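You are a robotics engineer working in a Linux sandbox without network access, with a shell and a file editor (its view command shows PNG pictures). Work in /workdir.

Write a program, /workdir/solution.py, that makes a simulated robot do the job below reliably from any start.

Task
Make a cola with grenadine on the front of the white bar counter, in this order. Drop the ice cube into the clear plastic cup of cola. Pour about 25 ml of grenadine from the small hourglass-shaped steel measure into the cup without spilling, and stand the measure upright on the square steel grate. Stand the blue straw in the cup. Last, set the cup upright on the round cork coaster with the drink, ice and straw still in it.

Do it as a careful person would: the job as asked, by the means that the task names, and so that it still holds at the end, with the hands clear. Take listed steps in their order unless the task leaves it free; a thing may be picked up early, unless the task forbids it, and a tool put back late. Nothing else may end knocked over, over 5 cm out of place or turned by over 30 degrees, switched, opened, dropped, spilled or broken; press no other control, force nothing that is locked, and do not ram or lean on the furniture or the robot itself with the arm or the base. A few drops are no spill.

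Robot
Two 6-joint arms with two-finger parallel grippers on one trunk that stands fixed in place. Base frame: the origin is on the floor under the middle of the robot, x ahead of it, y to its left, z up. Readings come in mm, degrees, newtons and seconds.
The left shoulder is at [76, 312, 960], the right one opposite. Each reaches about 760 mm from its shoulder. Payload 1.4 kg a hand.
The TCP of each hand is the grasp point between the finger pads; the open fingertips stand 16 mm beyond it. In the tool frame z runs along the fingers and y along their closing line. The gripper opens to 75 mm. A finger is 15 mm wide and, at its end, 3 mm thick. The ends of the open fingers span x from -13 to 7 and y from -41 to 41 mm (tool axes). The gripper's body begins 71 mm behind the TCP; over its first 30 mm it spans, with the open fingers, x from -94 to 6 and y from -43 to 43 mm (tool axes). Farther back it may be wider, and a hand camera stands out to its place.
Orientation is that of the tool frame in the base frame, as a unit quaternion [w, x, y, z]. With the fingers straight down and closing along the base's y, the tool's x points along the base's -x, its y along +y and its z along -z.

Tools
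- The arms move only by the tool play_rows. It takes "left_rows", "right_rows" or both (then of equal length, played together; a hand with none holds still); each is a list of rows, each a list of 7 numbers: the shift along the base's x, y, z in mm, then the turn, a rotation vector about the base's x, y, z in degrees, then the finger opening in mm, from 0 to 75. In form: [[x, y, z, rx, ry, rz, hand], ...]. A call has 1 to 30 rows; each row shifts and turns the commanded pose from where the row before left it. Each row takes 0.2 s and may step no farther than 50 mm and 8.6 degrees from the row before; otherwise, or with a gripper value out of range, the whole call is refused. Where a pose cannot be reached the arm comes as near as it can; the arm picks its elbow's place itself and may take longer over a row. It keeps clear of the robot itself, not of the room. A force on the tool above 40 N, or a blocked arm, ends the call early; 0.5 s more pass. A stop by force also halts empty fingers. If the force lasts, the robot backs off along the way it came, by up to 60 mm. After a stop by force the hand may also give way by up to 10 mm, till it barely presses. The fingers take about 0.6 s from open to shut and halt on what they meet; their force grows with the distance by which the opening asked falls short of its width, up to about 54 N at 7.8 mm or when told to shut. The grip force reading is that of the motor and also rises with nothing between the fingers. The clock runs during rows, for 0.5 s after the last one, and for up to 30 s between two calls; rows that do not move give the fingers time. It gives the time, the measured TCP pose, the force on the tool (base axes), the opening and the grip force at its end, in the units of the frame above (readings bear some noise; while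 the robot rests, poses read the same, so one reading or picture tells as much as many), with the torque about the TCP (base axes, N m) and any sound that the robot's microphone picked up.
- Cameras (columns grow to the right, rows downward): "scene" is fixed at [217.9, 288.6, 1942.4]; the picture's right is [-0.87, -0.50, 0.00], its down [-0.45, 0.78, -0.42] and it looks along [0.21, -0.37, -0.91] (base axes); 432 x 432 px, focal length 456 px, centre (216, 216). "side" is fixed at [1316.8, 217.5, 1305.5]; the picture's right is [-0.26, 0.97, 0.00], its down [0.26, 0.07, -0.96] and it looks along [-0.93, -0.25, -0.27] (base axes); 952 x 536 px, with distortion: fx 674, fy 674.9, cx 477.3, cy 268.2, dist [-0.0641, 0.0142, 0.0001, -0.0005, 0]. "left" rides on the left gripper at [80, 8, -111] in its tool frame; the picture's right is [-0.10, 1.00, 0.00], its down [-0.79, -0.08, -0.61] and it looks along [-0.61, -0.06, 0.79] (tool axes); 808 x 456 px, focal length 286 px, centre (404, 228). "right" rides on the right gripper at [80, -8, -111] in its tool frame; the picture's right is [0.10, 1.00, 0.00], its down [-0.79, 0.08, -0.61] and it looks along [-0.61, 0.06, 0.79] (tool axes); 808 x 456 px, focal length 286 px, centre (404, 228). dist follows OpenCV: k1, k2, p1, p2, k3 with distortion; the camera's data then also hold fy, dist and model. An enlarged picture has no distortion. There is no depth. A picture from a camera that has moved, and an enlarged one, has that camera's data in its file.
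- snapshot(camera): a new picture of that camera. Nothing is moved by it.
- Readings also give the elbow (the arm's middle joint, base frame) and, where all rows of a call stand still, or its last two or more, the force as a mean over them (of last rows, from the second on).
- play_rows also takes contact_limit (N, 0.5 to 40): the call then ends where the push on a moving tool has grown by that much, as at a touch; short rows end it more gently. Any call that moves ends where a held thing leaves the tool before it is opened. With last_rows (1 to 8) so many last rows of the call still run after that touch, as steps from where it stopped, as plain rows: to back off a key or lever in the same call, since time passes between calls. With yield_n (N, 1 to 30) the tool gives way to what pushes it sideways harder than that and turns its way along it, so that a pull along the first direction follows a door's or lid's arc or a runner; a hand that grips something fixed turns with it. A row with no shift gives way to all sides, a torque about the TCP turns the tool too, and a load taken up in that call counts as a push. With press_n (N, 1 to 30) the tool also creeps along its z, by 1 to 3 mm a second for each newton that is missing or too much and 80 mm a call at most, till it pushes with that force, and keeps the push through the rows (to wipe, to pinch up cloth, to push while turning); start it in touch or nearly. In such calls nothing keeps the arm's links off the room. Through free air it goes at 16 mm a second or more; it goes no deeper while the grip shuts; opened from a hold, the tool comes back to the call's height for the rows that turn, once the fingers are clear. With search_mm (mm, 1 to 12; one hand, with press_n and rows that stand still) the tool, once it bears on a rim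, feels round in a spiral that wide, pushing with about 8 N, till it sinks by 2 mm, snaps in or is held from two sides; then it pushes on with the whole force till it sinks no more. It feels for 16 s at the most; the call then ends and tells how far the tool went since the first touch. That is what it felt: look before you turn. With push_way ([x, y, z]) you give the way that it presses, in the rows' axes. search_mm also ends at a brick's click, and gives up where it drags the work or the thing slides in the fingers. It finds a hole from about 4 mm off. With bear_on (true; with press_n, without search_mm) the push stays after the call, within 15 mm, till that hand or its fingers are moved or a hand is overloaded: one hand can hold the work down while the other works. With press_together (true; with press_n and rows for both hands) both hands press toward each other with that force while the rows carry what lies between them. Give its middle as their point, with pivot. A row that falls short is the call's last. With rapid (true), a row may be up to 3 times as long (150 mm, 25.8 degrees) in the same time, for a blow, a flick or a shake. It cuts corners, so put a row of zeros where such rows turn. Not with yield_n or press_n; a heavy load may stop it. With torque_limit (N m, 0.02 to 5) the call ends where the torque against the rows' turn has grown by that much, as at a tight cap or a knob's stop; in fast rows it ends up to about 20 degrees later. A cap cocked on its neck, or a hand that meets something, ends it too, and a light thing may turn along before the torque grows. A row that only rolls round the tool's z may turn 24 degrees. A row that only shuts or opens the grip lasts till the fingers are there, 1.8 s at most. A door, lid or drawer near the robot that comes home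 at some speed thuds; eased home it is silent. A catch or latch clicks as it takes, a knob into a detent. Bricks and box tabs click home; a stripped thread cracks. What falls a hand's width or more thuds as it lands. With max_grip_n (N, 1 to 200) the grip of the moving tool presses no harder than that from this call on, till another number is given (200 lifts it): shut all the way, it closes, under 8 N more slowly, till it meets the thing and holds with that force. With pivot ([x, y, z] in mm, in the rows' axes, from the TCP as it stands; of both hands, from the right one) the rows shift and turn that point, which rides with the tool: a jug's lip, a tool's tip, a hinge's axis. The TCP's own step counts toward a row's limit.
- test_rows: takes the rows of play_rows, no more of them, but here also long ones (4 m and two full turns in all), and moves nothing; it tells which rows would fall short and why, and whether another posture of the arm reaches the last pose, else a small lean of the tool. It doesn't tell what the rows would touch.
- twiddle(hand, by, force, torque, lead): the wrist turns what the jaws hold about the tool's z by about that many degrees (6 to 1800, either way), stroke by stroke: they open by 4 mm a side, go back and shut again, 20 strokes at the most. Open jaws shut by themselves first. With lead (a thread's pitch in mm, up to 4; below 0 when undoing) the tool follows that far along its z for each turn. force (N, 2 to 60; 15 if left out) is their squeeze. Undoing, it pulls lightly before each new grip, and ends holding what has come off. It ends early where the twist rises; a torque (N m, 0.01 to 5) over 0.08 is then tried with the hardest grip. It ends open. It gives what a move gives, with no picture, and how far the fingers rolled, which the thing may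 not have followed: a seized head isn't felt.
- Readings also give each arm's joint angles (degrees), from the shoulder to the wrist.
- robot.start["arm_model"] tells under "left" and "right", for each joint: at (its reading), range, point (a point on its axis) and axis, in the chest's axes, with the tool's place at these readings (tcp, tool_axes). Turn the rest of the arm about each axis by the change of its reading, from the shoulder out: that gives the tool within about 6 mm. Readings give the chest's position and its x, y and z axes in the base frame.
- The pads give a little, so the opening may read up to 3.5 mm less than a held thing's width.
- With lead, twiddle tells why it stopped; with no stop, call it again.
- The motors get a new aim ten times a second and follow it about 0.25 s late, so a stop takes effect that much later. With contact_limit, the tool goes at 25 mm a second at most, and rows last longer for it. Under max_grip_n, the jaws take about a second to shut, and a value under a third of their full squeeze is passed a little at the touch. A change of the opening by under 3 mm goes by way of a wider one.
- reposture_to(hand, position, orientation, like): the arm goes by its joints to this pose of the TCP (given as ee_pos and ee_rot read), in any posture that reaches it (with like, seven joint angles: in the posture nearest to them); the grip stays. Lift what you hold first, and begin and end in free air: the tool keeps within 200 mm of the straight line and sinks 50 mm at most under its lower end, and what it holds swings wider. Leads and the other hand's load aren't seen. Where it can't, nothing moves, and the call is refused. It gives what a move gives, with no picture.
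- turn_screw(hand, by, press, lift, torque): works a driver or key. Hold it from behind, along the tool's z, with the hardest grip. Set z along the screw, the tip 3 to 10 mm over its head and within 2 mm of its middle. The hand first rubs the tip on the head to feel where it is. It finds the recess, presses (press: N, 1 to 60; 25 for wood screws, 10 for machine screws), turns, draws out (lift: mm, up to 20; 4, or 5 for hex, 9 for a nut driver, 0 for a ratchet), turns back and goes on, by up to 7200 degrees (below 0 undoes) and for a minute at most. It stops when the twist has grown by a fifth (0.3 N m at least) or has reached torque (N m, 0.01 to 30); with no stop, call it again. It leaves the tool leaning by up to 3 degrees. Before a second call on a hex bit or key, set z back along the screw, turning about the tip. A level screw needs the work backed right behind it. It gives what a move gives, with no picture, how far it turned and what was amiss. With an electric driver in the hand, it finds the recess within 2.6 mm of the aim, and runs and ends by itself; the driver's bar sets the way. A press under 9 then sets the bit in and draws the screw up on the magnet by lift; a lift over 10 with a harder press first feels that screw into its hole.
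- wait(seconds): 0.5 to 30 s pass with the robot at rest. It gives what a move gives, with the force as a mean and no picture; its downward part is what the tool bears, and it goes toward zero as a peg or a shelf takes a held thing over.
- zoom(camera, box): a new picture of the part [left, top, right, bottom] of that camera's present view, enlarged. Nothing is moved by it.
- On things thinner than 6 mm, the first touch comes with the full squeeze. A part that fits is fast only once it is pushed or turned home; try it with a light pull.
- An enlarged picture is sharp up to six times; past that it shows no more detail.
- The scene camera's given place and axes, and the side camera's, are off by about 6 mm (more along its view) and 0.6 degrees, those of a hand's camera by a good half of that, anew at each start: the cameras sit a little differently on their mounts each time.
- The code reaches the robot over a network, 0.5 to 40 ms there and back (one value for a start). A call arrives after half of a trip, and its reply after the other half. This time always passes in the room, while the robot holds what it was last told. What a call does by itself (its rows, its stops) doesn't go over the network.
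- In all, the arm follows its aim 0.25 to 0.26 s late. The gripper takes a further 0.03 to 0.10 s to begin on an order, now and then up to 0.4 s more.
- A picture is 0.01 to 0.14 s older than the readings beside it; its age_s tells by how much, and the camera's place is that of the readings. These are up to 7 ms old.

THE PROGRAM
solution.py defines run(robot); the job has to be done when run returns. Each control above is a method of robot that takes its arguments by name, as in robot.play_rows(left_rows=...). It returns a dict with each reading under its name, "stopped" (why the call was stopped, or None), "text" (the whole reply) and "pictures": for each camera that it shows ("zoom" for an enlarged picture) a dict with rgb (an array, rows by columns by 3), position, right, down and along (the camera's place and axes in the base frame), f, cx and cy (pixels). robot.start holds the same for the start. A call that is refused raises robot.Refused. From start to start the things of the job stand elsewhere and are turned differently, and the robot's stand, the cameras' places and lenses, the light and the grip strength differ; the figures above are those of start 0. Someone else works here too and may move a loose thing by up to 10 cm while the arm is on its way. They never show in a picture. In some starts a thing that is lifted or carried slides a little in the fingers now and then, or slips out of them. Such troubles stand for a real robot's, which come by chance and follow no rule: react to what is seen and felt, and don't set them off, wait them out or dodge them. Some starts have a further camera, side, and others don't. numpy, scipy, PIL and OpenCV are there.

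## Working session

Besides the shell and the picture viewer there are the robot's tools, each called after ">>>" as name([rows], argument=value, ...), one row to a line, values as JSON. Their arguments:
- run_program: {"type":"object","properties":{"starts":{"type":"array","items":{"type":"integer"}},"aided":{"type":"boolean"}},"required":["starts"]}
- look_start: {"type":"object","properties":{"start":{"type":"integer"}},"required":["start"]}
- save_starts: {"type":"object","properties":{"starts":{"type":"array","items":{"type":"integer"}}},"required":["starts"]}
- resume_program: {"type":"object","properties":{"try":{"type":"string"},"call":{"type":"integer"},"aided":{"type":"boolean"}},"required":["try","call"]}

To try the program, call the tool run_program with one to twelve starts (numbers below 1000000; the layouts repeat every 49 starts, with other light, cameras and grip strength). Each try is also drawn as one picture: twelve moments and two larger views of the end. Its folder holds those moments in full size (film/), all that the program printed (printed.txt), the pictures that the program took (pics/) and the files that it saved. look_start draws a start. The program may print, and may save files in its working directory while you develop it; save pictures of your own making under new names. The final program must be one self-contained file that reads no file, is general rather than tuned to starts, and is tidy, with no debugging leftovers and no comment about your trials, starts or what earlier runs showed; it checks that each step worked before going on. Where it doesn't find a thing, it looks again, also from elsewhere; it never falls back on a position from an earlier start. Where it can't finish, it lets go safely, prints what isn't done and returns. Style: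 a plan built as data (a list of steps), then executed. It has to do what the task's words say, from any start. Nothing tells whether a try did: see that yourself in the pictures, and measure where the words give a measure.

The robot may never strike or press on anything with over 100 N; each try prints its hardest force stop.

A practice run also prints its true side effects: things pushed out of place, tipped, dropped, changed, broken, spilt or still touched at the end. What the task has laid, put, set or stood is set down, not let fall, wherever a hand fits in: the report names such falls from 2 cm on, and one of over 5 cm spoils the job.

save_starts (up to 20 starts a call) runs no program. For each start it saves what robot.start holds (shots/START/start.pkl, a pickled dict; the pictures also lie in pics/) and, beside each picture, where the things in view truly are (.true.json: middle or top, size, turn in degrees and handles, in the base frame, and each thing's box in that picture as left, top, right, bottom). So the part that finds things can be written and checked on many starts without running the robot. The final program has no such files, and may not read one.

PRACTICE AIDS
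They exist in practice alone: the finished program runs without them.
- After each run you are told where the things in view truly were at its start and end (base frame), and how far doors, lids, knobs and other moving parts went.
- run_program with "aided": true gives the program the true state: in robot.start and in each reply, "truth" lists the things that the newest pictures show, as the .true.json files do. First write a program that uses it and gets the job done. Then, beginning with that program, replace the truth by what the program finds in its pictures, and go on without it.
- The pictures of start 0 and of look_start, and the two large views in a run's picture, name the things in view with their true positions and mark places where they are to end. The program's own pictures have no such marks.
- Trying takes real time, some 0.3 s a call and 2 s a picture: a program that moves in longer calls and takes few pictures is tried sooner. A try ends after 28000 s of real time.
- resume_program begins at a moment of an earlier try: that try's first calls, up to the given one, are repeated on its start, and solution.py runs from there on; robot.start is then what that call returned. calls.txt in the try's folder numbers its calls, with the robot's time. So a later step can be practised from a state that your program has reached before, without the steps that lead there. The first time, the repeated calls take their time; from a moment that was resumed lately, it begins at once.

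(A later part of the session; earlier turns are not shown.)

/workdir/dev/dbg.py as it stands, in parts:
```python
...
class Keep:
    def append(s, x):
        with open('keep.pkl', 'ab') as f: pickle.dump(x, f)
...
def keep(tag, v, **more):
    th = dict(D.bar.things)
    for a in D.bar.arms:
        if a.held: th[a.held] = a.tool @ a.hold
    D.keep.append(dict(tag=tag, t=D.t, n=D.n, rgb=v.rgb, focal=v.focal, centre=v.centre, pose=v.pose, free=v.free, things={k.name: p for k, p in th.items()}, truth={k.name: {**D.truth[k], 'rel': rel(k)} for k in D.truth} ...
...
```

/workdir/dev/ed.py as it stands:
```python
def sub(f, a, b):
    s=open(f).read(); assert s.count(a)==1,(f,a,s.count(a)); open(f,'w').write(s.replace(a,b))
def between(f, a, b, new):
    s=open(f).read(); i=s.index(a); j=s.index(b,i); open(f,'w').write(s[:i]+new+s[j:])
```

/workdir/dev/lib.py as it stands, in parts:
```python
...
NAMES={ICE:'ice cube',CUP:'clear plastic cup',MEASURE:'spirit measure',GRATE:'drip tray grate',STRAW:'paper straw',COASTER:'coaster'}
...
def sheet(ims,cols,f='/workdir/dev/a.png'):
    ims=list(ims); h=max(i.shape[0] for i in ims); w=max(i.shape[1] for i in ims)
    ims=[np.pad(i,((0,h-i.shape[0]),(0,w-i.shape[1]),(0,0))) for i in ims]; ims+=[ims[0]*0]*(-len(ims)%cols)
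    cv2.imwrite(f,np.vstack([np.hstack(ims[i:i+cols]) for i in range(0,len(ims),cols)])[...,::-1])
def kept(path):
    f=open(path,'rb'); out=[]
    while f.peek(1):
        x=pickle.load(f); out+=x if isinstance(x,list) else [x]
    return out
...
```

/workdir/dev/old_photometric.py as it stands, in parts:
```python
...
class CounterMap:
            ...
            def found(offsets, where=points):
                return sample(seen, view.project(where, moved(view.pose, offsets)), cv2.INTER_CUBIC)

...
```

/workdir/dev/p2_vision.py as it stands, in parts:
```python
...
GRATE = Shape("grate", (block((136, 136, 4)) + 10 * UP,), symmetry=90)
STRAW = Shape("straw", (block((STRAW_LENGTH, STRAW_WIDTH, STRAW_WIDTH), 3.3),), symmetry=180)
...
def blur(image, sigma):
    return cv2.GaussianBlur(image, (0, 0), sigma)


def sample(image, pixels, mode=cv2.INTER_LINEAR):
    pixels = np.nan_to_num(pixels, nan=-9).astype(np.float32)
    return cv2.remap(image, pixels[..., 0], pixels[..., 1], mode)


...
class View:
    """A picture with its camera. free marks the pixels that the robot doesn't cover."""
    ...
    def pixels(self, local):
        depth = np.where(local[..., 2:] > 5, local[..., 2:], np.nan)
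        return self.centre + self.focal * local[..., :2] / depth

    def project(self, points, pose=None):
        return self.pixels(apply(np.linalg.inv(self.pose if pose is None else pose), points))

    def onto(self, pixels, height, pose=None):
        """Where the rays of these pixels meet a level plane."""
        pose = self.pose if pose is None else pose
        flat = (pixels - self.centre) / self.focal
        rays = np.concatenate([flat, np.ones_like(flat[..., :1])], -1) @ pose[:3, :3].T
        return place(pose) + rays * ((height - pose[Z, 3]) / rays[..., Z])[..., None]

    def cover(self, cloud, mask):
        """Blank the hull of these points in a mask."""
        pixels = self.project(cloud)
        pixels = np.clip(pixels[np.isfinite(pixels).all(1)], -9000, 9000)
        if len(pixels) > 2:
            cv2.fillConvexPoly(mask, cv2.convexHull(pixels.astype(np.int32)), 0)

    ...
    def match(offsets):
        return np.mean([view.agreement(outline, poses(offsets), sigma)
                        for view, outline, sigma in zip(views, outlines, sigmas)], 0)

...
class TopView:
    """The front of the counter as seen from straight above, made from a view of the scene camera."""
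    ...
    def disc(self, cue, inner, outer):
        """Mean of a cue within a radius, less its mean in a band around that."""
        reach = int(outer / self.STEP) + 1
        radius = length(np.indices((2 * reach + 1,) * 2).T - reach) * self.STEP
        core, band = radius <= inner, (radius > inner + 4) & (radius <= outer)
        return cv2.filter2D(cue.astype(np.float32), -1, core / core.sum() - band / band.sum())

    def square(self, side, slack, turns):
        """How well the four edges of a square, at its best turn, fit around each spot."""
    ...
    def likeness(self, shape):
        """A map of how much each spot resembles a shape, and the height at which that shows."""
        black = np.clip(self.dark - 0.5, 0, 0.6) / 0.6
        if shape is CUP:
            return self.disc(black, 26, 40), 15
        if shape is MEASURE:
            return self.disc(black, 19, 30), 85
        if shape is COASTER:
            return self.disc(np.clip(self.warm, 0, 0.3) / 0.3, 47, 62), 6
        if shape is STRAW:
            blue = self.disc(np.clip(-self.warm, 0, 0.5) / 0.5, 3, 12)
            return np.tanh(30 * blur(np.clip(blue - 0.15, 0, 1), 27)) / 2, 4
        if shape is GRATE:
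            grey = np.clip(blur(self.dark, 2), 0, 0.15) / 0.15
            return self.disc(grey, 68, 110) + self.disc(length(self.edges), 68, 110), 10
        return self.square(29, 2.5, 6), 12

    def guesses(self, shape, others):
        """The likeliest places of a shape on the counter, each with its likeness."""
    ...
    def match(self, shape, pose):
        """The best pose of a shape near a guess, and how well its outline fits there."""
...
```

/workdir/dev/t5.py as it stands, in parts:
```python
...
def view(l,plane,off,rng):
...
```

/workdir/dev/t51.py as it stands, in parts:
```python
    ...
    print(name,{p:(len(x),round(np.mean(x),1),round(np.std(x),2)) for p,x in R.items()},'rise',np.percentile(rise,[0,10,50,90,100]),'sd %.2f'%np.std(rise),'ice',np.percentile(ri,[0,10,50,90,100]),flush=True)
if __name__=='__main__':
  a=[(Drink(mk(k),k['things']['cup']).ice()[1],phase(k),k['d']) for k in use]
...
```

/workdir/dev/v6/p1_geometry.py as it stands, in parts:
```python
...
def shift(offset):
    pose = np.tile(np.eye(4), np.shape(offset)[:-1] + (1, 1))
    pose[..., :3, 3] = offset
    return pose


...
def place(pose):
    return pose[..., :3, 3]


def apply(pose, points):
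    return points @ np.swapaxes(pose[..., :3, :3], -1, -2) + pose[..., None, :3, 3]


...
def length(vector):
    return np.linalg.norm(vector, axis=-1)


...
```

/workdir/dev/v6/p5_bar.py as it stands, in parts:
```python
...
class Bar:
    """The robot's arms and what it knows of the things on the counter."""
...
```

>>> run_program(starts=[467,485,557,559,542,500,512,523], aided=true)

```text
start 467: the program ran to its end; ended at 385 s after 328 calls; force stops 0; side effects: none; picture: runs/028_start467/film.png
truly, at the start (base frame, mm): ice cube middle [517.0, 78.0, 912.0], turned 50.0 degrees; clear plastic cup middle [601.0, -64.0, 941.0], turned -23.0 degrees; spirit measure middle [672.0, -193.0, 944.0], turned -121.0 degrees; drip tray grate middle [524.0, -452.0, 907.0], turned -2.0 degrees; paper straw middle [430.0, 270.0, 904.0], turned -90.0 degrees; cup lane top [601.0, -64.0, 904.0], turned -23.0 degrees; coaster middle [463.0, -147.0, 903.0], turned 62.0 degrees
truly, at the end (base frame, mm): ice cube middle [473.0, -148.0, 926.0], turned 28.0 degrees; clear plastic cup middle [466.0, -145.0, 947.0], turned -20.0 degrees; spirit measure middle [523.0, -451.0, 958.0], turned -153.0 degrees; drip tray grate middle [524.0, -452.0, 907.0], turned -2.0 degrees; paper straw middle [480.0, -164.0, 974.0], turned -88.0 degrees; cup lane top [466.0, -145.0, 910.0], turned -20.0 degrees; coaster middle [467.0, -146.0, 903.0], turned 62.0 degrees
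[102] TEST DROP ice cube [531.3  18.2 991.5]
Trying to drop the ice cube into the cup: the ice cube has slipped from the fingers.
[191] pour measure est-true [ 0.  -1.8  0.1] tilt 68/70 40.8
The drink has risen by about 25 ml.
[252] TEST DROP straw [491.6 270.1 944.3]
Trying to stand the straw in the cup: the straw has slipped from the fingers.
[285]   STOPPED stopped in row 13 (left hand): the held thing left the tool; the commanded pose is now the measured one
Trying to stand the straw in the cup: the left arm was stopped (stopped in row 13 (left hand): the held thing left the tool; the commanded pose is now the measured one).
The drink stands on the coaster.
[385] calls 328 real 1331 cpu 63 MB 399

start 485: the program ran to its end; ended at 355 s after 270 calls; force stops 0; side effects: none; picture: runs/028_start485/film.png
truly, at the start (base frame, mm): ice cube middle [460.0, 8.0, 912.0], turned 124.0 degrees; clear plastic cup middle [533.0, 11.0, 941.0], turned -93.0 degrees; spirit measure middle [647.0, -194.0, 944.0], turned -128.0 degrees; drip tray grate middle [476.0, -389.0, 907.0], turned -118.0 degrees; paper straw middle [430.0, 270.0, 904.0], turned -90.0 degrees; cup lane top [533.0, 11.0, 904.0], turned -93.0 degrees; coaster middle [520.0, -178.0, 903.0], turned 108.0 degrees
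truly, at the end (base frame, mm): ice cube middle [518.0, -173.0, 926.0], turned 112.0 degrees; clear plastic cup middle [517.0, -181.0, 947.0], turned -109.0 degrees; spirit measure middle [470.0, -388.0, 958.0], turned -158.0 degrees; drip tray grate middle [476.0, -389.0, 907.0], turned -118.0 degrees; paper straw middle [535.0, -165.0, 974.0], turned -146.0 degrees; cup lane top [517.0, -181.0, 910.0], turned -109.0 degrees; coaster middle [524.0, -179.0, 903.0], turned 108.0 degrees
[103] TEST DROP ice cube [ 437.7   -9.7 1094.5]
Trying to drop the ice cube into the cup: the ice cube has slipped from the fingers.
[194] pour measure est-true [-1.2 -0.2  1.1] tilt 68/70 39.5
The drink has risen by about 27 ml.
[258] TEST DROP straw [488.9 276.3 966.6]
Trying to stand the straw in the cup: the straw has slipped from the fingers.
The drink stands on the coaster.
[355] calls 270 real 1349 cpu 61 MB 374

start 557: the program ran to its end; ended at 646 s after 513 calls; force stops 0; side effects: none; picture: runs/028_start557/film.png
truly, at the start (base frame, mm): ice cube middle [675.0, 363.0, 912.0], turned 67.0 degrees; clear plastic cup middle [473.0, 327.0, 941.0], turned -174.0 degrees; spirit measure middle [589.0, 50.0, 944.0], turned 36.0 degrees; drip tray grate middle [658.0, -121.0, 907.0], turned 128.0 degrees; paper straw middle [430.0, 470.0, 904.0], turned -90.0 degrees; cup lane top [473.0, 327.0, 904.0], turned -174.0 degrees; coaster middle [468.0, 81.0, 903.0], turned 1.0 degrees
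truly, at the end (base frame, mm): ice cube middle [474.0, 331.0, 920.0], turned 100.0 degrees; clear plastic cup middle [473.0, 327.0, 941.0], turned -174.0 degrees; spirit measure middle [546.0, -34.0, 944.0], turned 28.0 degrees; drip tray grate middle [658.0, -121.0, 907.0], turned 128.0 degrees; paper straw middle [430.0, 470.0, 904.0], turned -90.0 degrees; cup lane top [473.0, 327.0, 904.0], turned -174.0 degrees; coaster middle [468.0, 81.0, 903.0], turned 1.0 degrees
Trying to drop the ice cube into the cup: the grate is not where it was.
[110] TEST DROP ice cube [649.6 354.4 950.7]
Trying to drop the ice cube into the cup: the ice cube has slipped from the fingers.
[197] pour measure est-true [ 4.9 -0.8  0.5] tilt 68/68 39.6
The drink has risen by about 27 ml.
Trying to stand the measure on the grate: no hand gets the measure to its place.
Trying to stand the measure on the grate: no hand gets the measure to its place.
Trying to stand the measure on the grate: no hand gets the measure to its place.
Trying to stand the measure on the grate: no hand gets the measure to its place.
Not done: stand the measure on the grate; stand the straw in the cup; set the cup on the coaster; have the straw in the served cup.
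[646] calls 513 real 1910 cpu 122 MB 383

start 559: the program ran to its end; ended at 358 s after 282 calls; force stops 0; side effects: none; picture: runs/028_start559/film.png
truly, at the start (base frame, mm): ice cube middle [399.0, 262.0, 912.0], turned -87.0 degrees; clear plastic cup middle [502.0, 80.0, 941.0], turned 172.0 degrees; spirit measure middle [679.0, -121.0, 944.0], turned 8.0 degrees; drip tray grate middle [523.0, -252.0, 907.0], turned -8.0 degrees; paper straw middle [430.0, 370.0, 904.0], turned -90.0 degrees; cup lane top [502.0, 80.0, 904.0], turned 172.0 degrees; coaster middle [568.0, -49.0, 903.0], turned -86.0 degrees
truly, at the end (base frame, mm): ice cube middle [564.0, -55.0, 926.0], turned -16.0 degrees; clear plastic cup middle [566.0, -49.0, 947.0], turned 154.0 degrees; spirit measure middle [525.0, -252.0, 958.0], turned -2.0 degrees; drip tray grate middle [523.0, -252.0, 907.0], turned -8.0 degrees; paper straw middle [589.0, -57.0, 974.0], turned -167.0 degrees; cup lane top [566.0, -49.0, 910.0], turned 154.0 degrees; coaster middle [569.0, -49.0, 903.0], turned -86.0 degrees
[102] TEST DROP ice cube [ 471.9  132.1 1030.2]
Trying to drop the ice cube into the cup: the ice cube has slipped from the fingers.
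[187] pour measure est-true [4.9 0.3 4.2] tilt 68/68 38.9
The drink has risen by about 26 ml.
[262] TEST DROP straw [505.5 357.8 954.5]
Trying to stand the straw in the cup: the straw has slipped from the fingers.
The drink stands on the coaster.
[358] calls 282 real 1322 cpu 62 MB 380

start 542: the program ran to its end; ended at 382 s after 307 calls; force stops 0; side effects: none; picture: runs/028_start542/film.png
truly, at the start (base frame, mm): ice cube middle [516.0, 387.0, 912.0], turned -45.0 degrees; clear plastic cup middle [618.0, 204.0, 941.0], turned -146.0 degrees; spirit measure middle [577.0, 7.0, 944.0], turned 159.0 degrees; drip tray grate middle [576.0, -188.0, 907.0], turned 120.0 degrees; paper straw middle [430.0, 470.0, 904.0], turned -90.0 degrees; cup lane top [618.0, 204.0, 904.0], turned -146.0 degrees; coaster middle [435.0, 34.0, 903.0], turned 109.0 degrees
truly, at the end (base frame, mm): ice cube middle [441.0, 30.0, 927.0], turned 21.0 degrees; clear plastic cup middle [434.0, 34.0, 947.0], turned -148.0 degrees; spirit measure middle [572.0, -176.0, 958.0], turned 159.0 degrees; drip tray grate middle [576.0, -188.0, 907.0], turned 120.0 degrees; paper straw middle [461.0, 39.0, 976.0], turned -121.0 degrees; cup lane top [434.0, 34.0, 910.0], turned -148.0 degrees; coaster middle [437.0, 34.0, 903.0], turned 109.0 degrees
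[94] TEST DROP ice cube [549.7 324.  979.5]
Trying to drop the ice cube into the cup: the ice cube has slipped from the fingers.
Trying to drop the ice cube into the cup: the ice cube is not where it was.
[205] pour measure est-true [-1.   0.1 -0.6] tilt 67/69 40.5
The drink has risen by about 26 ml.
[284] TEST DROP straw [480.3 469.2 951.2]
Trying to stand the straw in the cup: the straw has slipped from the fingers.
The drink stands on the coaster.
[382] calls 307 real 1453 cpu 65 MB 397

start 500: the program ran to its end; ended at 379 s after 281 calls; force stops 0; side effects: none; picture: runs/028_start500/film.png
truly, at the start (base frame, mm): ice cube middle [545.0, 26.0, 912.0], turned 86.0 degrees; clear plastic cup middle [452.0, -41.0, 941.0], turned -90.0 degrees; spirit measure middle [657.0, -221.0, 944.0], turned -122.0 degrees; drip tray grate middle [483.0, -476.0, 907.0], turned 157.0 degrees; paper straw middle [430.0, 220.0, 904.0], turned -90.0 degrees; cup lane top [452.0, -41.0, 904.0], turned -90.0 degrees; coaster middle [498.0, -266.0, 903.0], turned 60.0 degrees
truly, at the end (base frame, mm): ice cube middle [505.0, -272.0, 927.0], turned -178.0 degrees; clear plastic cup middle [499.0, -267.0, 947.0], turned -99.0 degrees; spirit measure middle [489.0, -478.0, 958.0], turned -152.0 degrees; drip tray grate middle [483.0, -476.0, 907.0], turned 157.0 degrees; paper straw middle [518.0, -279.0, 973.0], turned -140.0 degrees; cup lane top [499.0, -267.0, 910.0], turned -99.0 degrees; coaster middle [500.0, -265.0, 903.0], turned 60.0 degrees
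[107] TEST DROP ice cube [ 462.2   35.3 1043.4]
Trying to drop the ice cube into the cup: the ice cube has slipped from the fingers.
[211] pour measure est-true [-0.2 -0.6  1.2] tilt 67/67 39.9
The drink has risen by about 25 ml.
[281] TEST DROP straw [483.6 224.4 968.7]
Trying to stand the straw in the cup: the straw has slipped from the fingers.
The drink stands on the coaster.
[378] calls 281 real 1354 cpu 57 MB 378

start 512: the program ran to its end; ended at 379 s after 280 calls; force stops 0; side effects: none; picture: runs/028_start512/film.png
truly, at the start (base frame, mm): ice cube middle [511.0, 196.0, 912.0], turned -64.0 degrees; clear plastic cup middle [529.0, 65.0, 941.0], turned 96.0 degrees; spirit measure middle [665.0, -181.0, 944.0], turned -86.0 degrees; drip tray grate middle [549.0, -317.0, 907.0], turned 128.0 degrees; paper straw middle [430.0, 270.0, 904.0], turned -90.0 degrees; cup lane top [529.0, 65.0, 904.0], turned 96.0 degrees; coaster middle [533.0, -63.0, 903.0], turned 97.0 degrees
truly, at the end (base frame, mm): ice cube middle [528.0, -67.0, 926.0], turned -89.0 degrees; clear plastic cup middle [535.0, -64.0, 947.0], turned 59.0 degrees; spirit measure middle [554.0, -319.0, 958.0], turned -86.0 degrees; drip tray grate middle [549.0, -317.0, 907.0], turned 128.0 degrees; paper straw middle [545.0, -86.0, 974.0], turned -98.0 degrees; cup lane top [535.0, -64.0, 910.0], turned 59.0 degrees; coaster middle [536.0, -67.0, 903.0], turned 97.0 degrees
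[108] TEST DROP ice cube [ 498.8  149.  1016.2]
Trying to drop the ice cube into the cup: the ice cube has slipped from the fingers.
[205] pour measure est-true [2.4 0.4 2.3] tilt 68/69 41.4
The drink has risen by about 25 ml.
[280] TEST DROP straw [496.  266.  951.8]
Trying to stand the straw in the cup: the straw has slipped from the fingers.
The drink stands on the coaster.
[379] calls 280 real 1405 cpu 58 MB 373

start 523: the program ran to its end; ended at 511 s after 376 calls; force stops 0; side effects: none; picture: runs/028_start523/film.png
truly, at the start (base frame, mm): ice cube middle [753.0, 192.0, 912.0], turned -150.0 degrees; clear plastic cup middle [554.0, 241.0, 941.0], turned -89.0 degrees; spirit measure middle [620.0, 68.0, 944.0], turned 79.0 degrees; drip tray grate middle [815.0, -140.0, 907.0], turned 74.0 degrees; paper straw middle [580.0, 420.0, 904.0], turned -90.0 degrees; cup lane top [554.0, 241.0, 904.0], turned -89.0 degrees; coaster middle [531.0, -32.0, 903.0], turned 98.0 degrees
truly, at the end (base frame, mm): ice cube middle [525.0, -41.0, 926.0], turned 112.0 degrees; clear plastic cup middle [532.0, -35.0, 947.0], turned -115.0 degrees; spirit measure middle [785.0, -154.0, 958.0], turned 55.0 degrees; drip tray grate middle [815.0, -140.0, 907.0], turned 74.0 degrees; paper straw middle [540.0, -56.0, 973.0], turned 52.0 degrees; cup lane top [532.0, -35.0, 910.0], turned -115.0 degrees; coaster middle [534.0, -35.0, 903.0], turned 98.0 degrees
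[110] drawn (array([-62.,   4.,   0.]), {'name': 'ice cube', 'centre': [691.0, 196.0, 912.0], 'size': [26.0, 26.0, 24.0], 'yaw': -150.0, 'tilt': 0, 'foot_top_z': [900.0, 924.0]}) ice cube est-true [0.6 0.3 0. ] tilt 0/0
[143] drawn (array([-100.,  -54.,    0.]), {'name': 'ice cube', 'centre': [591.0, 142.0, 912.0], 'size': [26.0, 26.0, 24.0], 'yaw': -149.0, 'tilt': 0, 'foot_top_z': [900.0, 924.0]}) ice cube est-true [0.1 0.8 0. ] tilt 0/0
[170] TEST DROP ice cube [ 577.3  173.3 1024.5]
Trying to drop the ice cube into the cup: the ice cube has slipped from the fingers.
[273] pour measure est-true [-0.6 -0.5  0.2] tilt 67/70 39.7
The drink has risen by about 26 ml.
[389] TEST DROP straw [521.2 417.5 945.1]
Trying to stand the straw in the cup: the straw has slipped from the fingers.
Trying to stand the straw in the cup: the straw is not where it was.
The drink stands on the coaster.
[511] calls 376 real 1612 cpu 97 MB 402
```

```bash
cd /workdir; grep -v "settle\|CHECK\|sight" runs/028_start557/log.txt | cut -c1-170 | grep -n "grate\|SETBACK\|==\|pick \|brought\|release w\|MOVED" | head -70; ls runs/028_start557 | head -20
```

```text
1:[12] == raise the arms True real 12
6:[12] find 0.45 grate est-true [ 247.4 -485.5    0. ] tilt 0/0
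11:[12] == find the things True real 14
12:[87] == calibrate the arms True real 99
20:[87] fit scene 0.41 [ 1.4 -3.6  0.   0.   0.   0.4] grate est-true [ 251.5 -482.8   -0. ] tilt 0/0 pic [8]
21:[87] SETBACK the grate is not where it was
26:[87] find 0.45 grate est-true [ 247.8 -479.6    0. ] tilt 0/0
32:[87] fit scene 0.41 [ 2.9 -1.1  0.   0.   0.   1. ] grate est-true [ 250.7 -480.6    0. ] tilt 0/0 pic [13]
35:[87] pick ice cube left pitch 46 [-5.6  0.  19.4]
43:[113] SETBACK the ice cube has slipped from the fingers
48:[120] find 0.44 grate est-true [ 243.9 -482.3    0. ] tilt 0/0
57:[120] find 0.46 grate est-true [ 248.  -479.4    0. ] tilt 0/0
63:[120] fit scene 0.41 [-0.  -0.9  0.   0.   0.   0.3] grate est-true [ 248.  -480.4    0. ] tilt 0/0 pic [29]
66:[120] pick ice cube left pitch 54 [-4.7  0.  20.1]
71:[141]   MOVED ice cube [-1. -3.  0.] tilt 0 hands [11, 1071] call 112
76:[146] brought ice cube est-true [ 1.8 -0.4  0.9] tilt 12/11 cost 7.2
81:[156] == drop the ice cube into the cup True real 183
85:[156] fit scene 0.42 [ 2.1 -0.5 -0.   0.   0.   1.6] grate est-true [ 254.2 -482.8   -0. ] tilt 0/0 pic [46]
87:[156] pick measure left pitch 26 [ 6.1  0.  63.9]
102:[188] brought measure est-true [ 5.   0.3 -0.5] tilt 0/0 cost 1.9
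106:[217] == pour the grenadine into the cup True real 467
108:[238] release w 39.4 measure est-true [ 2.5 -0.5 -0. ] tilt 1/2 z [900.0, 989.0]
113:[249] fit scene 0.42 [-2.  -0.9 -0.   0.   0.  -1.2] grate est-true [ 251.4 -484.5   -0. ] tilt 0/0 pic [70]
116:[249] pick measure right pitch 26 [ 6.1  0.  63.9]
127:[274] release w 39.3 measure est-true [ 3.8  0.6 -1.6] tilt 1/1 z [900.0, 989.0]
132:[283] fit scene 0.42 [-2.7 -1.  -0.   0.   0.  -1.7] grate est-true [ 250.  -482.1   -0. ] tilt 0/0 pic [85]
135:[283] pick measure right pitch 26 [ 6.1  0.  63.9]
146:[310] release w 39.1 measure est-true [ 3.1  2.  -1.5] tilt 1/0 z [900.0, 988.0]
149:[319] SETBACK no hand gets the measure to its place
158:[319] find 0.44 grate est-true [ 245.8 -482.4    0. ] tilt 0/0
165:[319] fit scene 0.41 [5.9 0.8 0.  0.  0.  5.8] grate est-true [ 251.7 -481.6    0. ] tilt 0/0 pic [108]
168:[319] pick measure left pitch 26 [ 6.1  0.  63.9]
179:[349] release w 38.8 measure est-true [4.1 0.7 0.7] tilt 1/1 z [900.0, 989.0]
184:[359] fit scene 0.42 [5.2 0.2 0.  0.  0.  5.3] grate est-true [ 251.  -482.2    0. ] tilt 0/0 pic [123]
187:[359] pick measure right pitch 26 [ 6.1  0.  63.9]
198:[386] release w 39.3 measure est-true [ 3.4  2.1 -0.6] tilt 1/0 z [900.0, 988.0]
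203:[394] fit scene 0.41 [4.1 0.4 0.  0.  0.  4.9] grate est-true [ 250.1 -480.8    0. ] tilt 0/0 pic [138]
206:[394] pick measure right pitch 26 [ 6.1  0.  63.9]
217:[421] release w 39.3 measure est-true [ 4.2  0.4 -1.5] tilt 1/0 z [900.0, 988.0]
220:[430] SETBACK no hand gets the measure to its place
225:[430] find 0.44 grate est-true [ 245.4 -482.1    0. ] tilt 0/0
232:[430] fit scene 0.42 [5.5 0.3 0.  0.  0.  5.5] grate est-true [ 251.  -481.7    0. ] tilt 0/0 pic [157]
235:[430] pick measure left pitch 26 [ 6.1  0.  63.9]
246:[458] release w 39.3 measure est-true [3.8 1.3 1.3] tilt 0/1 z [900.0, 989.0]
251:[468] fit scene 0.41 [5.8 0.5 0.  0.  0.  5.6] grate est-true [ 251.3 -481.5    0. ] tilt 0/0 pic [172]
254:[468] pick measure right pitch 26 [ 6.1  0.  63.9]
265:[495] release w 38.9 measure est-true [ 2.9  3.3 -1.3] tilt 1/1 z [900.0, 989.0]
270:[503] fit scene 0.40 [-3.1 -2.9  0.   0.   0.  -3. ] grate est-true [ 242.6 -484.3    0. ] tilt 0/0 pic [187]
273:[503] pick measure right pitch 26 [ 6.1  0.  63.9]
284:[531] release w 39.0 measure est-true [ 4.7  2.3 -0.4] tilt 1/1 z [900.0, 988.0]
287:[540] SETBACK no hand gets the measure to its place
292:[540] find 0.45 grate est-true [ 253.2 -477.7    0. ] tilt 0/0
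299:[540] fit scene 0.42 [-3.6 -1.8  0.   0.  -0.  -2.9] grate est-true [ 249.6 -479.5    0. ] tilt 0/0 pic [206]
302:[540] pick measure left pitch 26 [ 6.1  0.  63.9]
313:[567] release w 39.0 measure est-true [ 4.6  2.9 -0. ] tilt 0/2 z [900.0, 989.0]
318:[576] fit scene 0.42 [ 2.3 -0.9  0.  -0.  -0.   1. ] grate est-true [ 251.9 -480.3    0. ] tilt 0/0 pic [221]
321:[576] pick measure right pitch 26 [ 6.1  0.  63.9]
332:[602] release w 39.2 measure est-true [ 3.7  3.5 -1.7] tilt 1/0 z [900.0, 988.0]
337:[611] fit scene 0.42 [ 2.3 -0.6  0.  -0.  -0.   1. ] grate est-true [ 252.1 -479.4    0. ] tilt 0/0 pic [236]
340:[611] pick measure right pitch 26 [ 6.1  0.  63.9]
351:[637] release w 39.0 measure est-true [ 4.6  2.3 -1.7] tilt 1/0 z [900.0, 988.0]
354:[646] SETBACK no hand gets the measure to its place
355:[646] == stand the measure on the grate False real 1128
calls.txt
d001_fit.jpg
d002_fit.jpg
d003_fit.jpg
d004_drink.jpg
d005_fit.jpg
d006_fit.jpg
d007_fit.jpg
d008_fit.jpg
d009_mosaic.jpg
d010_fit.jpg
d011_fit.jpg
d012_fit.jpg
d013_fit.jpg
d014_fit.jpg
d015_fit.jpg
d016_fit.jpg
d017_fit.jpg
d018_fit.jpg
d019_fit.jpg
```

View /workdir/runs/028_start557/film.png

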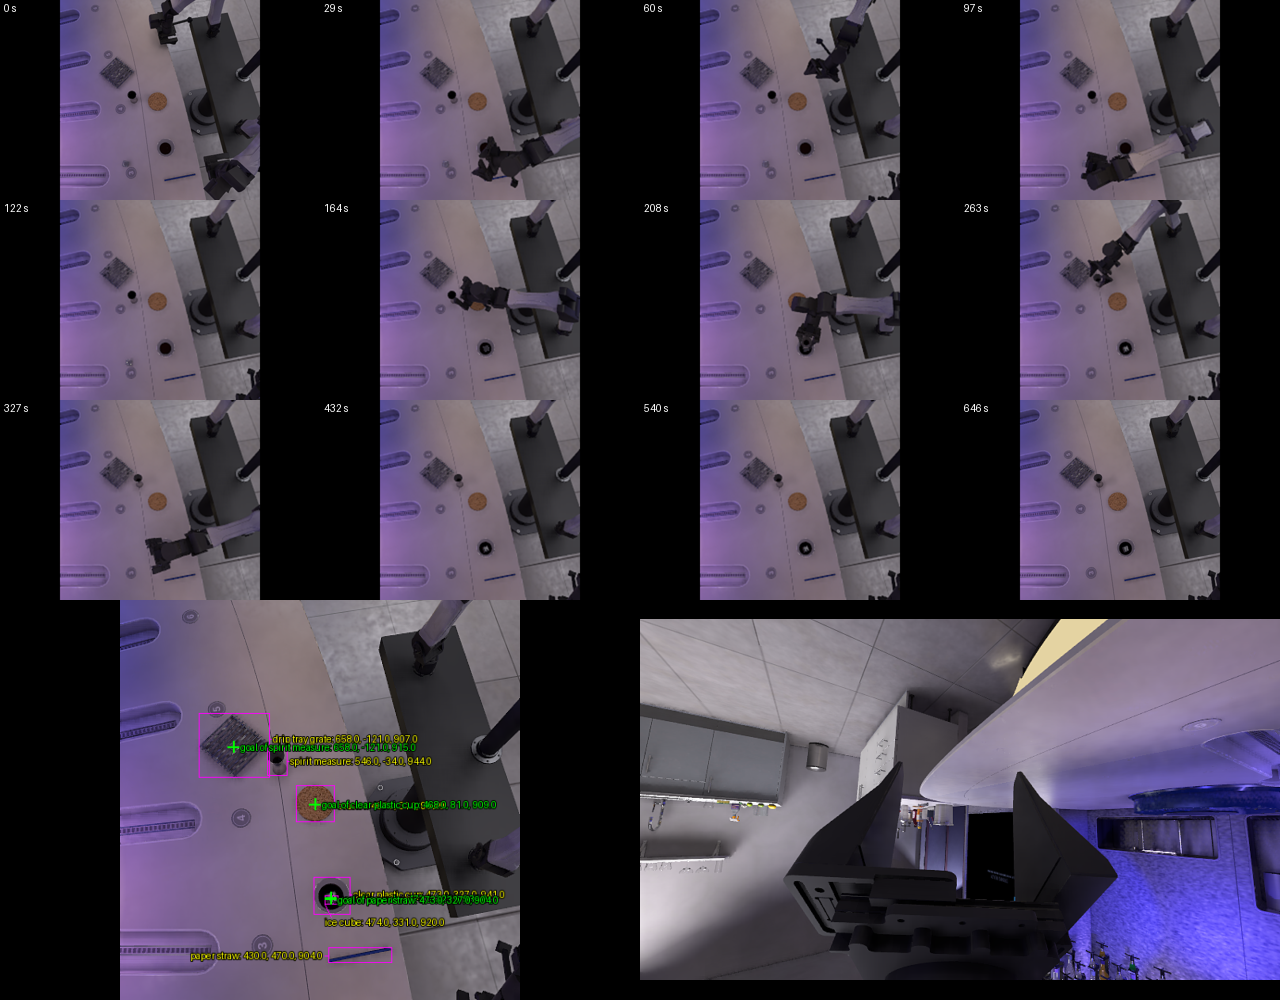

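```bash
cd /workdir/dev; sed -n 2,12p ../runs/028_start557/log.txt | cut -c1-150; cat > t58.py <<'E'
from lib import *
k=[k for k in kept('/workdir/runs/028_start557/keep.pkl') if k['tag']=='mosaic'][0]
v=View(dict(rgb=k['rgb'],f=k['focal'],cx=k['centre'][0]+.5,cy=k['centre'][1]+.5),k['pose']); v.free=k['free']
top=TopView(v); S={s.name:s for s in NAMES}; others={S[n]:p for n,p in k['things'].items() if n in('coaster','cup','measure')}
for g,l in top.guesses(GRATE,others):
    p,s=top.match(GRATE,g); print(place(g),l,place(p),s)
print(k['truth']['grate'])
L,_=top.likeness(GRATE); n=lambda a:np.dstack([np.uint8(np.clip(a,0,1)*255)]*3)
rgb=sample(v.rgb,top.pixels)
sheet([rgb,n(L/2+.3),n(top.dark*3+.3),n(length(top.edges))],2,'/workdir/a.png')
E
rm -f /workdir/a.png; python t58.py
```

```text
[12] mosaic
[12] find 0.81 coaster est-true [-1.5 -5.3  0. ] tilt 0/0
[12] find 0.68 cup est-true [-0.7 -4.  -0.5] tilt 0/0
[12] find 0.87 measure est-true [-0.5 -6.2  0. ] tilt 0/0
[12] find 0.45 grate est-true [ 247.4 -485.5    0. ] tilt 0/0
[12] fit scene 0.94 [0.  0.1 0.  0.  0.  0.1] straw est-true [ 0.1 -3.2 -0.5] tilt 90/90 pic [1]
[12] fit scene 0.79 [ 4.  -1.2  0.   0.   0.   0.1] straw est-true [ 482.  -395.2   -0.5] tilt 90/90 pic [2]
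[12] find 0.94 straw est-true [ 0.1 -3.2 -0.5] tilt 90/90
[12] find 0.83 ice cube est-true [ 0.4 -4.7  0. ] tilt 0/0
[12] == find the things True real 14
[87] == calibrate the arms True real 99
[ 894.67 -555.16  900.  ] 1.3881564 [ 899.52 -607.7   900.  ] 0.4388727913796271
[ 856.05 -246.23  900.  ] 1.04621 [ 866.88 -249.07  900.  ] 0.18203439156714826
[827.83  56.75 900.  ] 0.93257236 [842.74  65.88 900.  ] 0.15672199015287508
{'name': 'drip tray grate', 'centre': [658.0, -121.0, 907.0], 'size': [136.0, 136.0, 14.0], 'yaw': 128.0, 'tilt': 0, 'foot_top_z': [900.0, 914.0], 'rel': array([ 652.28, -127.82,  907.  ])}
```

View /workdir/a.png

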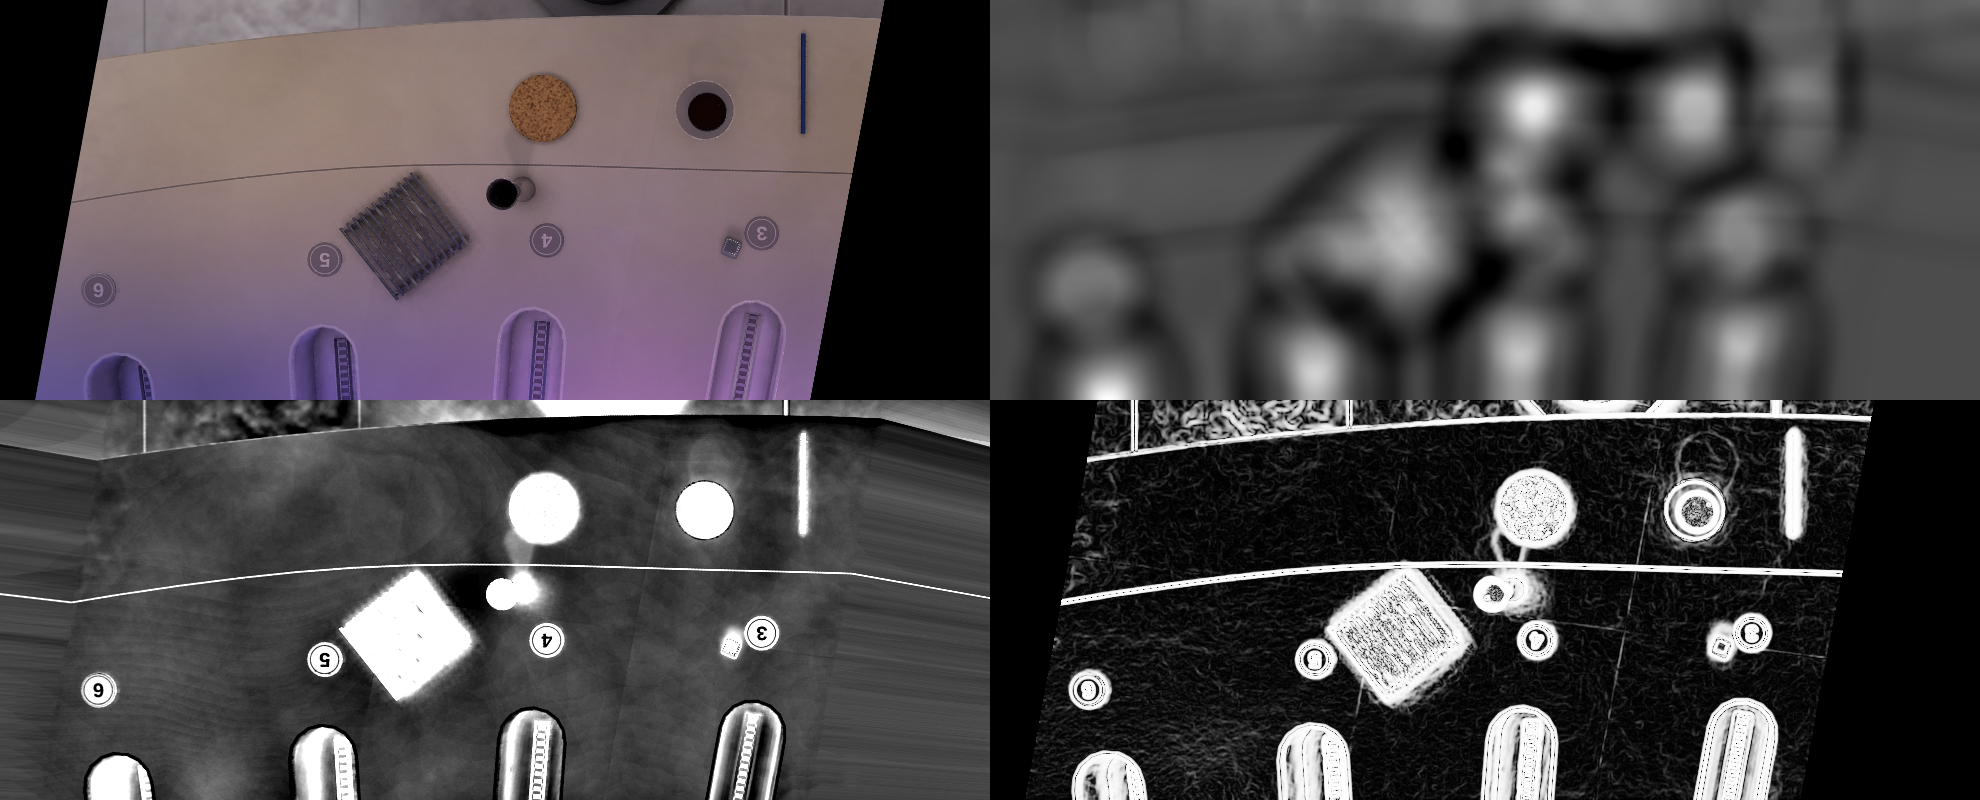

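```bash
cd /workdir/dev; cat > t59.py <<'E'
from lib import *
S={s.name:s for s in NAMES}
M=[]
for src in (mosaics,mosaics2):
    for d,v,th in src(): M.append((str(d),v.rgb,v.focal,v.centre,v.pose,v.free,{s.name:np.array(th[n]['centre']) for s,n in NAMES.items() if n in th}))
print(len(M))
for d in sorted(glob.glob('/workdir/runs/01[5-9]*')+glob.glob('/workdir/runs/02[678]*')):
    try: ks=[k for k in kept(d+'/keep.pkl') if k['tag']=='mosaic']
    except Exception: continue
    for k in ks[:1]:
        t={n:np.array(x['centre']) for n,x in k['truth'].items() if x['centre'][2]<({'cup':944,'measure':946,'ice cube':914,'straw':906}.get(n,910)) and x['tilt'] in (0,90,180)}
        M.append((d[-12:],k['rgb'],k['focal'],k['centre'],k['pose'],k['free'],t))
print(len(M)); pickle.dump(M,open('mos3.pkl','wb'))
E
python t59.py; cat > t60.py <<'E'
from lib import *
from multiprocessing import Pool
M=pickle.load(open('mos3.pkl','rb')); S={s.name:s for s in NAMES}
def mk(m):
    v=View(dict(rgb=m[1],f=m[2],cx=m[3][0]+.5,cy=m[3][1]+.5),m[4]); v.free=m[5]; return v
def margin(top,shape,L,h,t):
    vacant=top.view.free.copy()
    for o in Bar.SEARCH_ORDER[:Bar.SEARCH_ORDER.index(shape)]:
        if o.name in t: top.view.cover(apply(shift((*t[o.name][:2],900)),o.cloud),vacant)
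    pk=np.argwhere((L==cv2.dilate(L,np.ones((17,17))))&(sample(vacant,top.pixels,cv2.INTER_NEAREST)>0)); pk=pk[np.argsort(-L[tuple(pk.T)])][:40]
    d=length(top.view.onto(top.pixels[tuple(pk.T)],900+h)[:,:2]-t[shape.name][:2]); ok=d<(45 if shape in(GRATE,STRAW) else 25); val=L[tuple(pk.T)]
    if not ok.any(): return 99,0,val[0],99
    i=np.argmax(ok); return i,val[i],val[~ok][0],d[i]
def one(m):
    top=TopView(mk(m)); return {s.name:margin(top,s,*top.likeness(s),m[6]) for s in NAMES if s.name in m[6]}
if __name__=='__main__':
  with Pool(2) as P: R=P.map(one,M)
  for s in NAMES:
    a=np.array([r[s.name] for r in R if s.name in r]); print(s.name,len(a),'ranks',np.bincount(a[:,0].astype(int))[:12],(a[:,0]==99).sum(),'true',np.percentile(a[:,1],[0,5,50]),'false',np.percentile(a[:,2],[50,95,100]),'margin',np.sort(a[:,1]-a[:,2])[:4],'off',np.percentile(a[:,3],[50,100]))
E
time python t60.py
```

```text
50
109
ice cube 106 ranks [97  4  2  0  1  0  0  0  0  0  0  0] 2 true [0.   0.94 1.39] false [0.9  1.18 1.74] margin [-1.44 -1.29 -0.49 -0.13] off [ 9.6 99. ]
cup 109 ranks [97 10  0  0  0  0  0  0  0  0  0  0] 2 true [0.   0.66 0.94] false [0.75 0.79 0.82] margin [-0.75 -0.74 -0.28 -0.28] off [ 7.86 99.  ]
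measure 106 ranks [105   0   0   0   0   0   0   0   0   0   0   0] 1 true [0.   0.93 0.97] false [0.25 0.58 0.96] margin [-0.96  0.32  0.34  0.34] off [ 6.93 99.  ]
grate 109 ranks [82 19  7  1] 0 true [0.83 0.88 0.99] false [0.89 1.09 1.39] margin [-0.5  -0.21 -0.18 -0.17] off [15.83 44.26]
straw 109 ranks [108   0   0   0   0   0   0   0   0   0   0   0] 1 true [0.   0.31 0.35] false [0.08 0.24 0.37] margin [-0.37  0.06  0.07  0.07] off [ 7.34 99.  ]
coaster 109 ranks [109] 0 true [0.72 0.88 0.95] false [0.28 0.36 0.52] margin [0.39 0.42 0.46 0.55] off [ 7.27 24.71]
real	0m30.287s
user	0m55.351s
sys	0m2.531s
```

```bash
cd /workdir/dev; cat > t61.py <<'E'
from t60 import *
def one2(m):
    top=TopView(mk(m)); out={}
    A=top.likeness(GRATE)[0]; t0=time.time(); B=top.square(138,4,15); dt=time.time()-t0
    grey=np.clip(blur(top.dark,2),0,0.15)/0.15
    for n,L in dict(A=A,B=B,AB=(A+B)/2,GB=(top.disc(grey,68,110)+B)/2,B2=top.square(138,6,10)).items(): out[n]=margin(top,GRATE,L,10,m[6])
    out['others']={s.name:margin(top,s,*top.likeness(s),m[6]) for s in NAMES if s.name in m[6] and s is not GRATE}; out['dt']=dt
    return out
with Pool(2) as P: R=P.map(one2,M)
for s in ('A','B','AB','GB','B2'):
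    a=np.array([r[s] for r in R]); print(s,'ranks',np.bincount(a[:,0].astype(int))[:12],'true',np.percentile(a[:,1],[0,5,50]),'false',np.percentile(a[:,2],[50,95,100]),'margin',np.sort(a[:,1]-a[:,2])[:4],'off',np.percentile(a[:,3],[50,100]))
print(R[0]['dt'])
for m,r in zip(M,R):
    for n,x in r['others'].items():
        if x[0]>=2: print(m[0],n,x)
E
time python t61.py
```

```text
A ranks [82 19  7  1] true [0.83 0.88 0.99] false [0.89 1.09 1.39] margin [-0.5  -0.21 -0.18 -0.17] off [15.83 44.26]
B ranks [109] true [0.77 0.9  1.33] false [0.56 0.88 1.04] margin [0.22 0.23 0.25 0.3 ] off [ 8.22 27.91]
AB ranks [109] true [0.84 0.89 1.14] false [0.54 0.66 0.93] margin [0.22 0.24 0.28 0.3 ] off [ 8.22 27.95]
GB ranks [109] true [0.68 0.75 0.98] false [0.38 0.56 0.77] margin [0.3  0.31 0.32 0.34] off [ 8.4  27.91]
B2 ranks [109] true [0.68 0.78 1.19] false [0.5  0.77 1.  ] margin [0.19 0.2  0.23 0.24] off [ 8.14 30.86]
0.7328386306762695
../runs/008_start102 ice cube (99, 0, np.float32(1.4356611), 99)
../runs/008_start102 cup (99, 0, np.float32(0.7488785), 99)
../runs/008_start108 ice cube (99, 0, np.float32(1.2910566), 99)
../runs/009_start135 straw (99, 0, np.float32(0.36902538), 99)
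../runs/015_start220 ice cube (np.int64(2), np.float32(0.8851396), np.float32(0.9987229), np.float64(17.448616917473867))
015_start220 ice cube (np.int64(2), np.float32(0.8189311), np.float32(0.9445325), np.float64(15.16593689351892))
018_start305 cup (99, 0, np.float32(0.73681504), 99)
018_start305 measure (99, 0, np.float32(0.9589698), 99)
027_start445 ice cube (np.int64(4), np.float32(1.2488229), np.float32(1.743263), np.float64(8.223905315910248))
real	1m40.895s
user	3m11.488s
sys	0m2.426s
```

```bash
cd /workdir/dev; python - <<'E'
from ed import *
sub('p2_vision.py','return self.disc(grey, 68, 110) + self.disc(length(self.edges), 68, 110), 10','return (self.disc(grey, 68, 110) + self.square(138, 4, 15)) / 2, 10')
E
cat > t62.py <<'E'
from t60 import *
def one3(m):
    v=mk(m); top=TopView(v); found={}; out={}
    for s in Bar.SEARCH_ORDER:
        if s.name not in m[6]: continue
        R=sorted([(sc+0.5*l,p,sc) for g,l in top.guesses(s,found) for p,sc in [top.match(s,g)]],key=lambda r:-r[0])
        d=[length(place(p)[:2]-m[6][s.name][:2]) for _,p,_ in R]; ok=[x<(30) for x in d]
        found[s]=R[0][1]; i=ok.index(True) if any(ok) else None; j=ok.index(False) if not all(ok) else None
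        out[s.name]=(-9 if i is None else R[i][0]-(R[j][0] if j is not None else 0), R[i][2] if i is not None else 0, max([r[2] for r,o in zip(R,ok) if not o],default=0),d[0])
    return out,found
with Pool(2) as P: R=P.map(one3,M)
for s in NAMES:
    a=np.array([r[0][s.name] for r in R if s.name in r[0]]); print(s.name,'margin',np.sort(a[:,0])[:8],'true',np.sort(a[:,1])[:6],'false',np.sort(a[:,2])[-5:])
ims=[]
for m,(r,f) in zip(M,R):
    bad=[n for n,x in r.items() if x[0]<0.1]
    if bad:
        print(m[0],{n:np.round(r[n],2) for n in bad}); v=mk(m); im=v.rgb.copy()
        for n in bad: cv2.circle(im,tuple(v.project(m[6][n][None])[0].astype(int)),40,(0,255,0),3); cv2.circle(im,tuple(v.project(place([p for s,p in f.items() if s.name==n][0])[None])[0].astype(int)),30,(255,0,0),3)
        im=cv2.resize(im,(560,560),interpolation=cv2.INTER_AREA); cv2.putText(im,m[0][-12:]+' '+str(bad),(5,20),0,.6,(255,255,0)); ims.append(im)
if ims: sheet(ims[:9],3,'/workdir/a.png')
E
rm -f /workdir/a.png; time python t62.py
```

```text
ice cube margin [-9.    0.04  0.05  0.06  0.06  0.06  0.07  0.12] true [0.   0.57 0.58 0.59 0.65 0.65] false [0.65 0.68 0.69 0.73 0.73]
cup margin [0.26 0.3  0.32 0.33 0.33 0.35 0.36 0.36] true [0.47 0.49 0.55 0.56 0.57 0.57] false [0.45 0.45 0.45 0.46 0.46]
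measure margin [0.61 0.67 0.72 0.74 0.78 0.81 0.81 0.82] true [0.7  0.74 0.74 0.74 0.74 0.75] false [0.34 0.34 0.35 0.4  0.41]
grate margin [0.28 0.28 0.29 0.3  0.36 0.38 0.39 0.4 ] true [0.52 0.52 0.53 0.53 0.54 0.54] false [0.56 0.57 0.6  0.6  0.67]
straw margin [-9.    0.16  0.19  0.2   0.21  0.22  0.22  0.23] true [0.   0.89 0.9  0.91 0.91 0.92] false [0.85 0.85 0.85 0.87 0.93]
coaster margin [0.62 0.66 0.68 0.7  0.71 0.74 0.74 0.74] true [0.68 0.71 0.72 0.73 0.74 0.75] false [0.39 0.39 0.44 0.48 0.53]
../runs/008_start102 {'straw': array([-9.  ,  0.  ,  0.93, 32.84]), 'ice cube': array([-9.  ,  0.  ,  0.69, 30.99])}
../runs/015_start220 {'ice cube': array([ 0.06,  0.68,  0.65, 15.59])}
../runs/015_start226 {'ice cube': array([0.07, 0.72, 0.73, 9.34])}
../runs/017_start261 {'ice cube': array([ 0.04,  0.57,  0.59, 14.71])}
015_start220 {'ice cube': array([0.06, 0.66, 0.58, 5.81])}
015_start226 {'ice cube': array([0.06, 0.73, 0.73, 4.02])}
017_start261 {'ice cube': array([0.05, 0.58, 0.6 , 3.02])}
real	2m43.500s
user	5m12.277s
sys	0m4.446s
```

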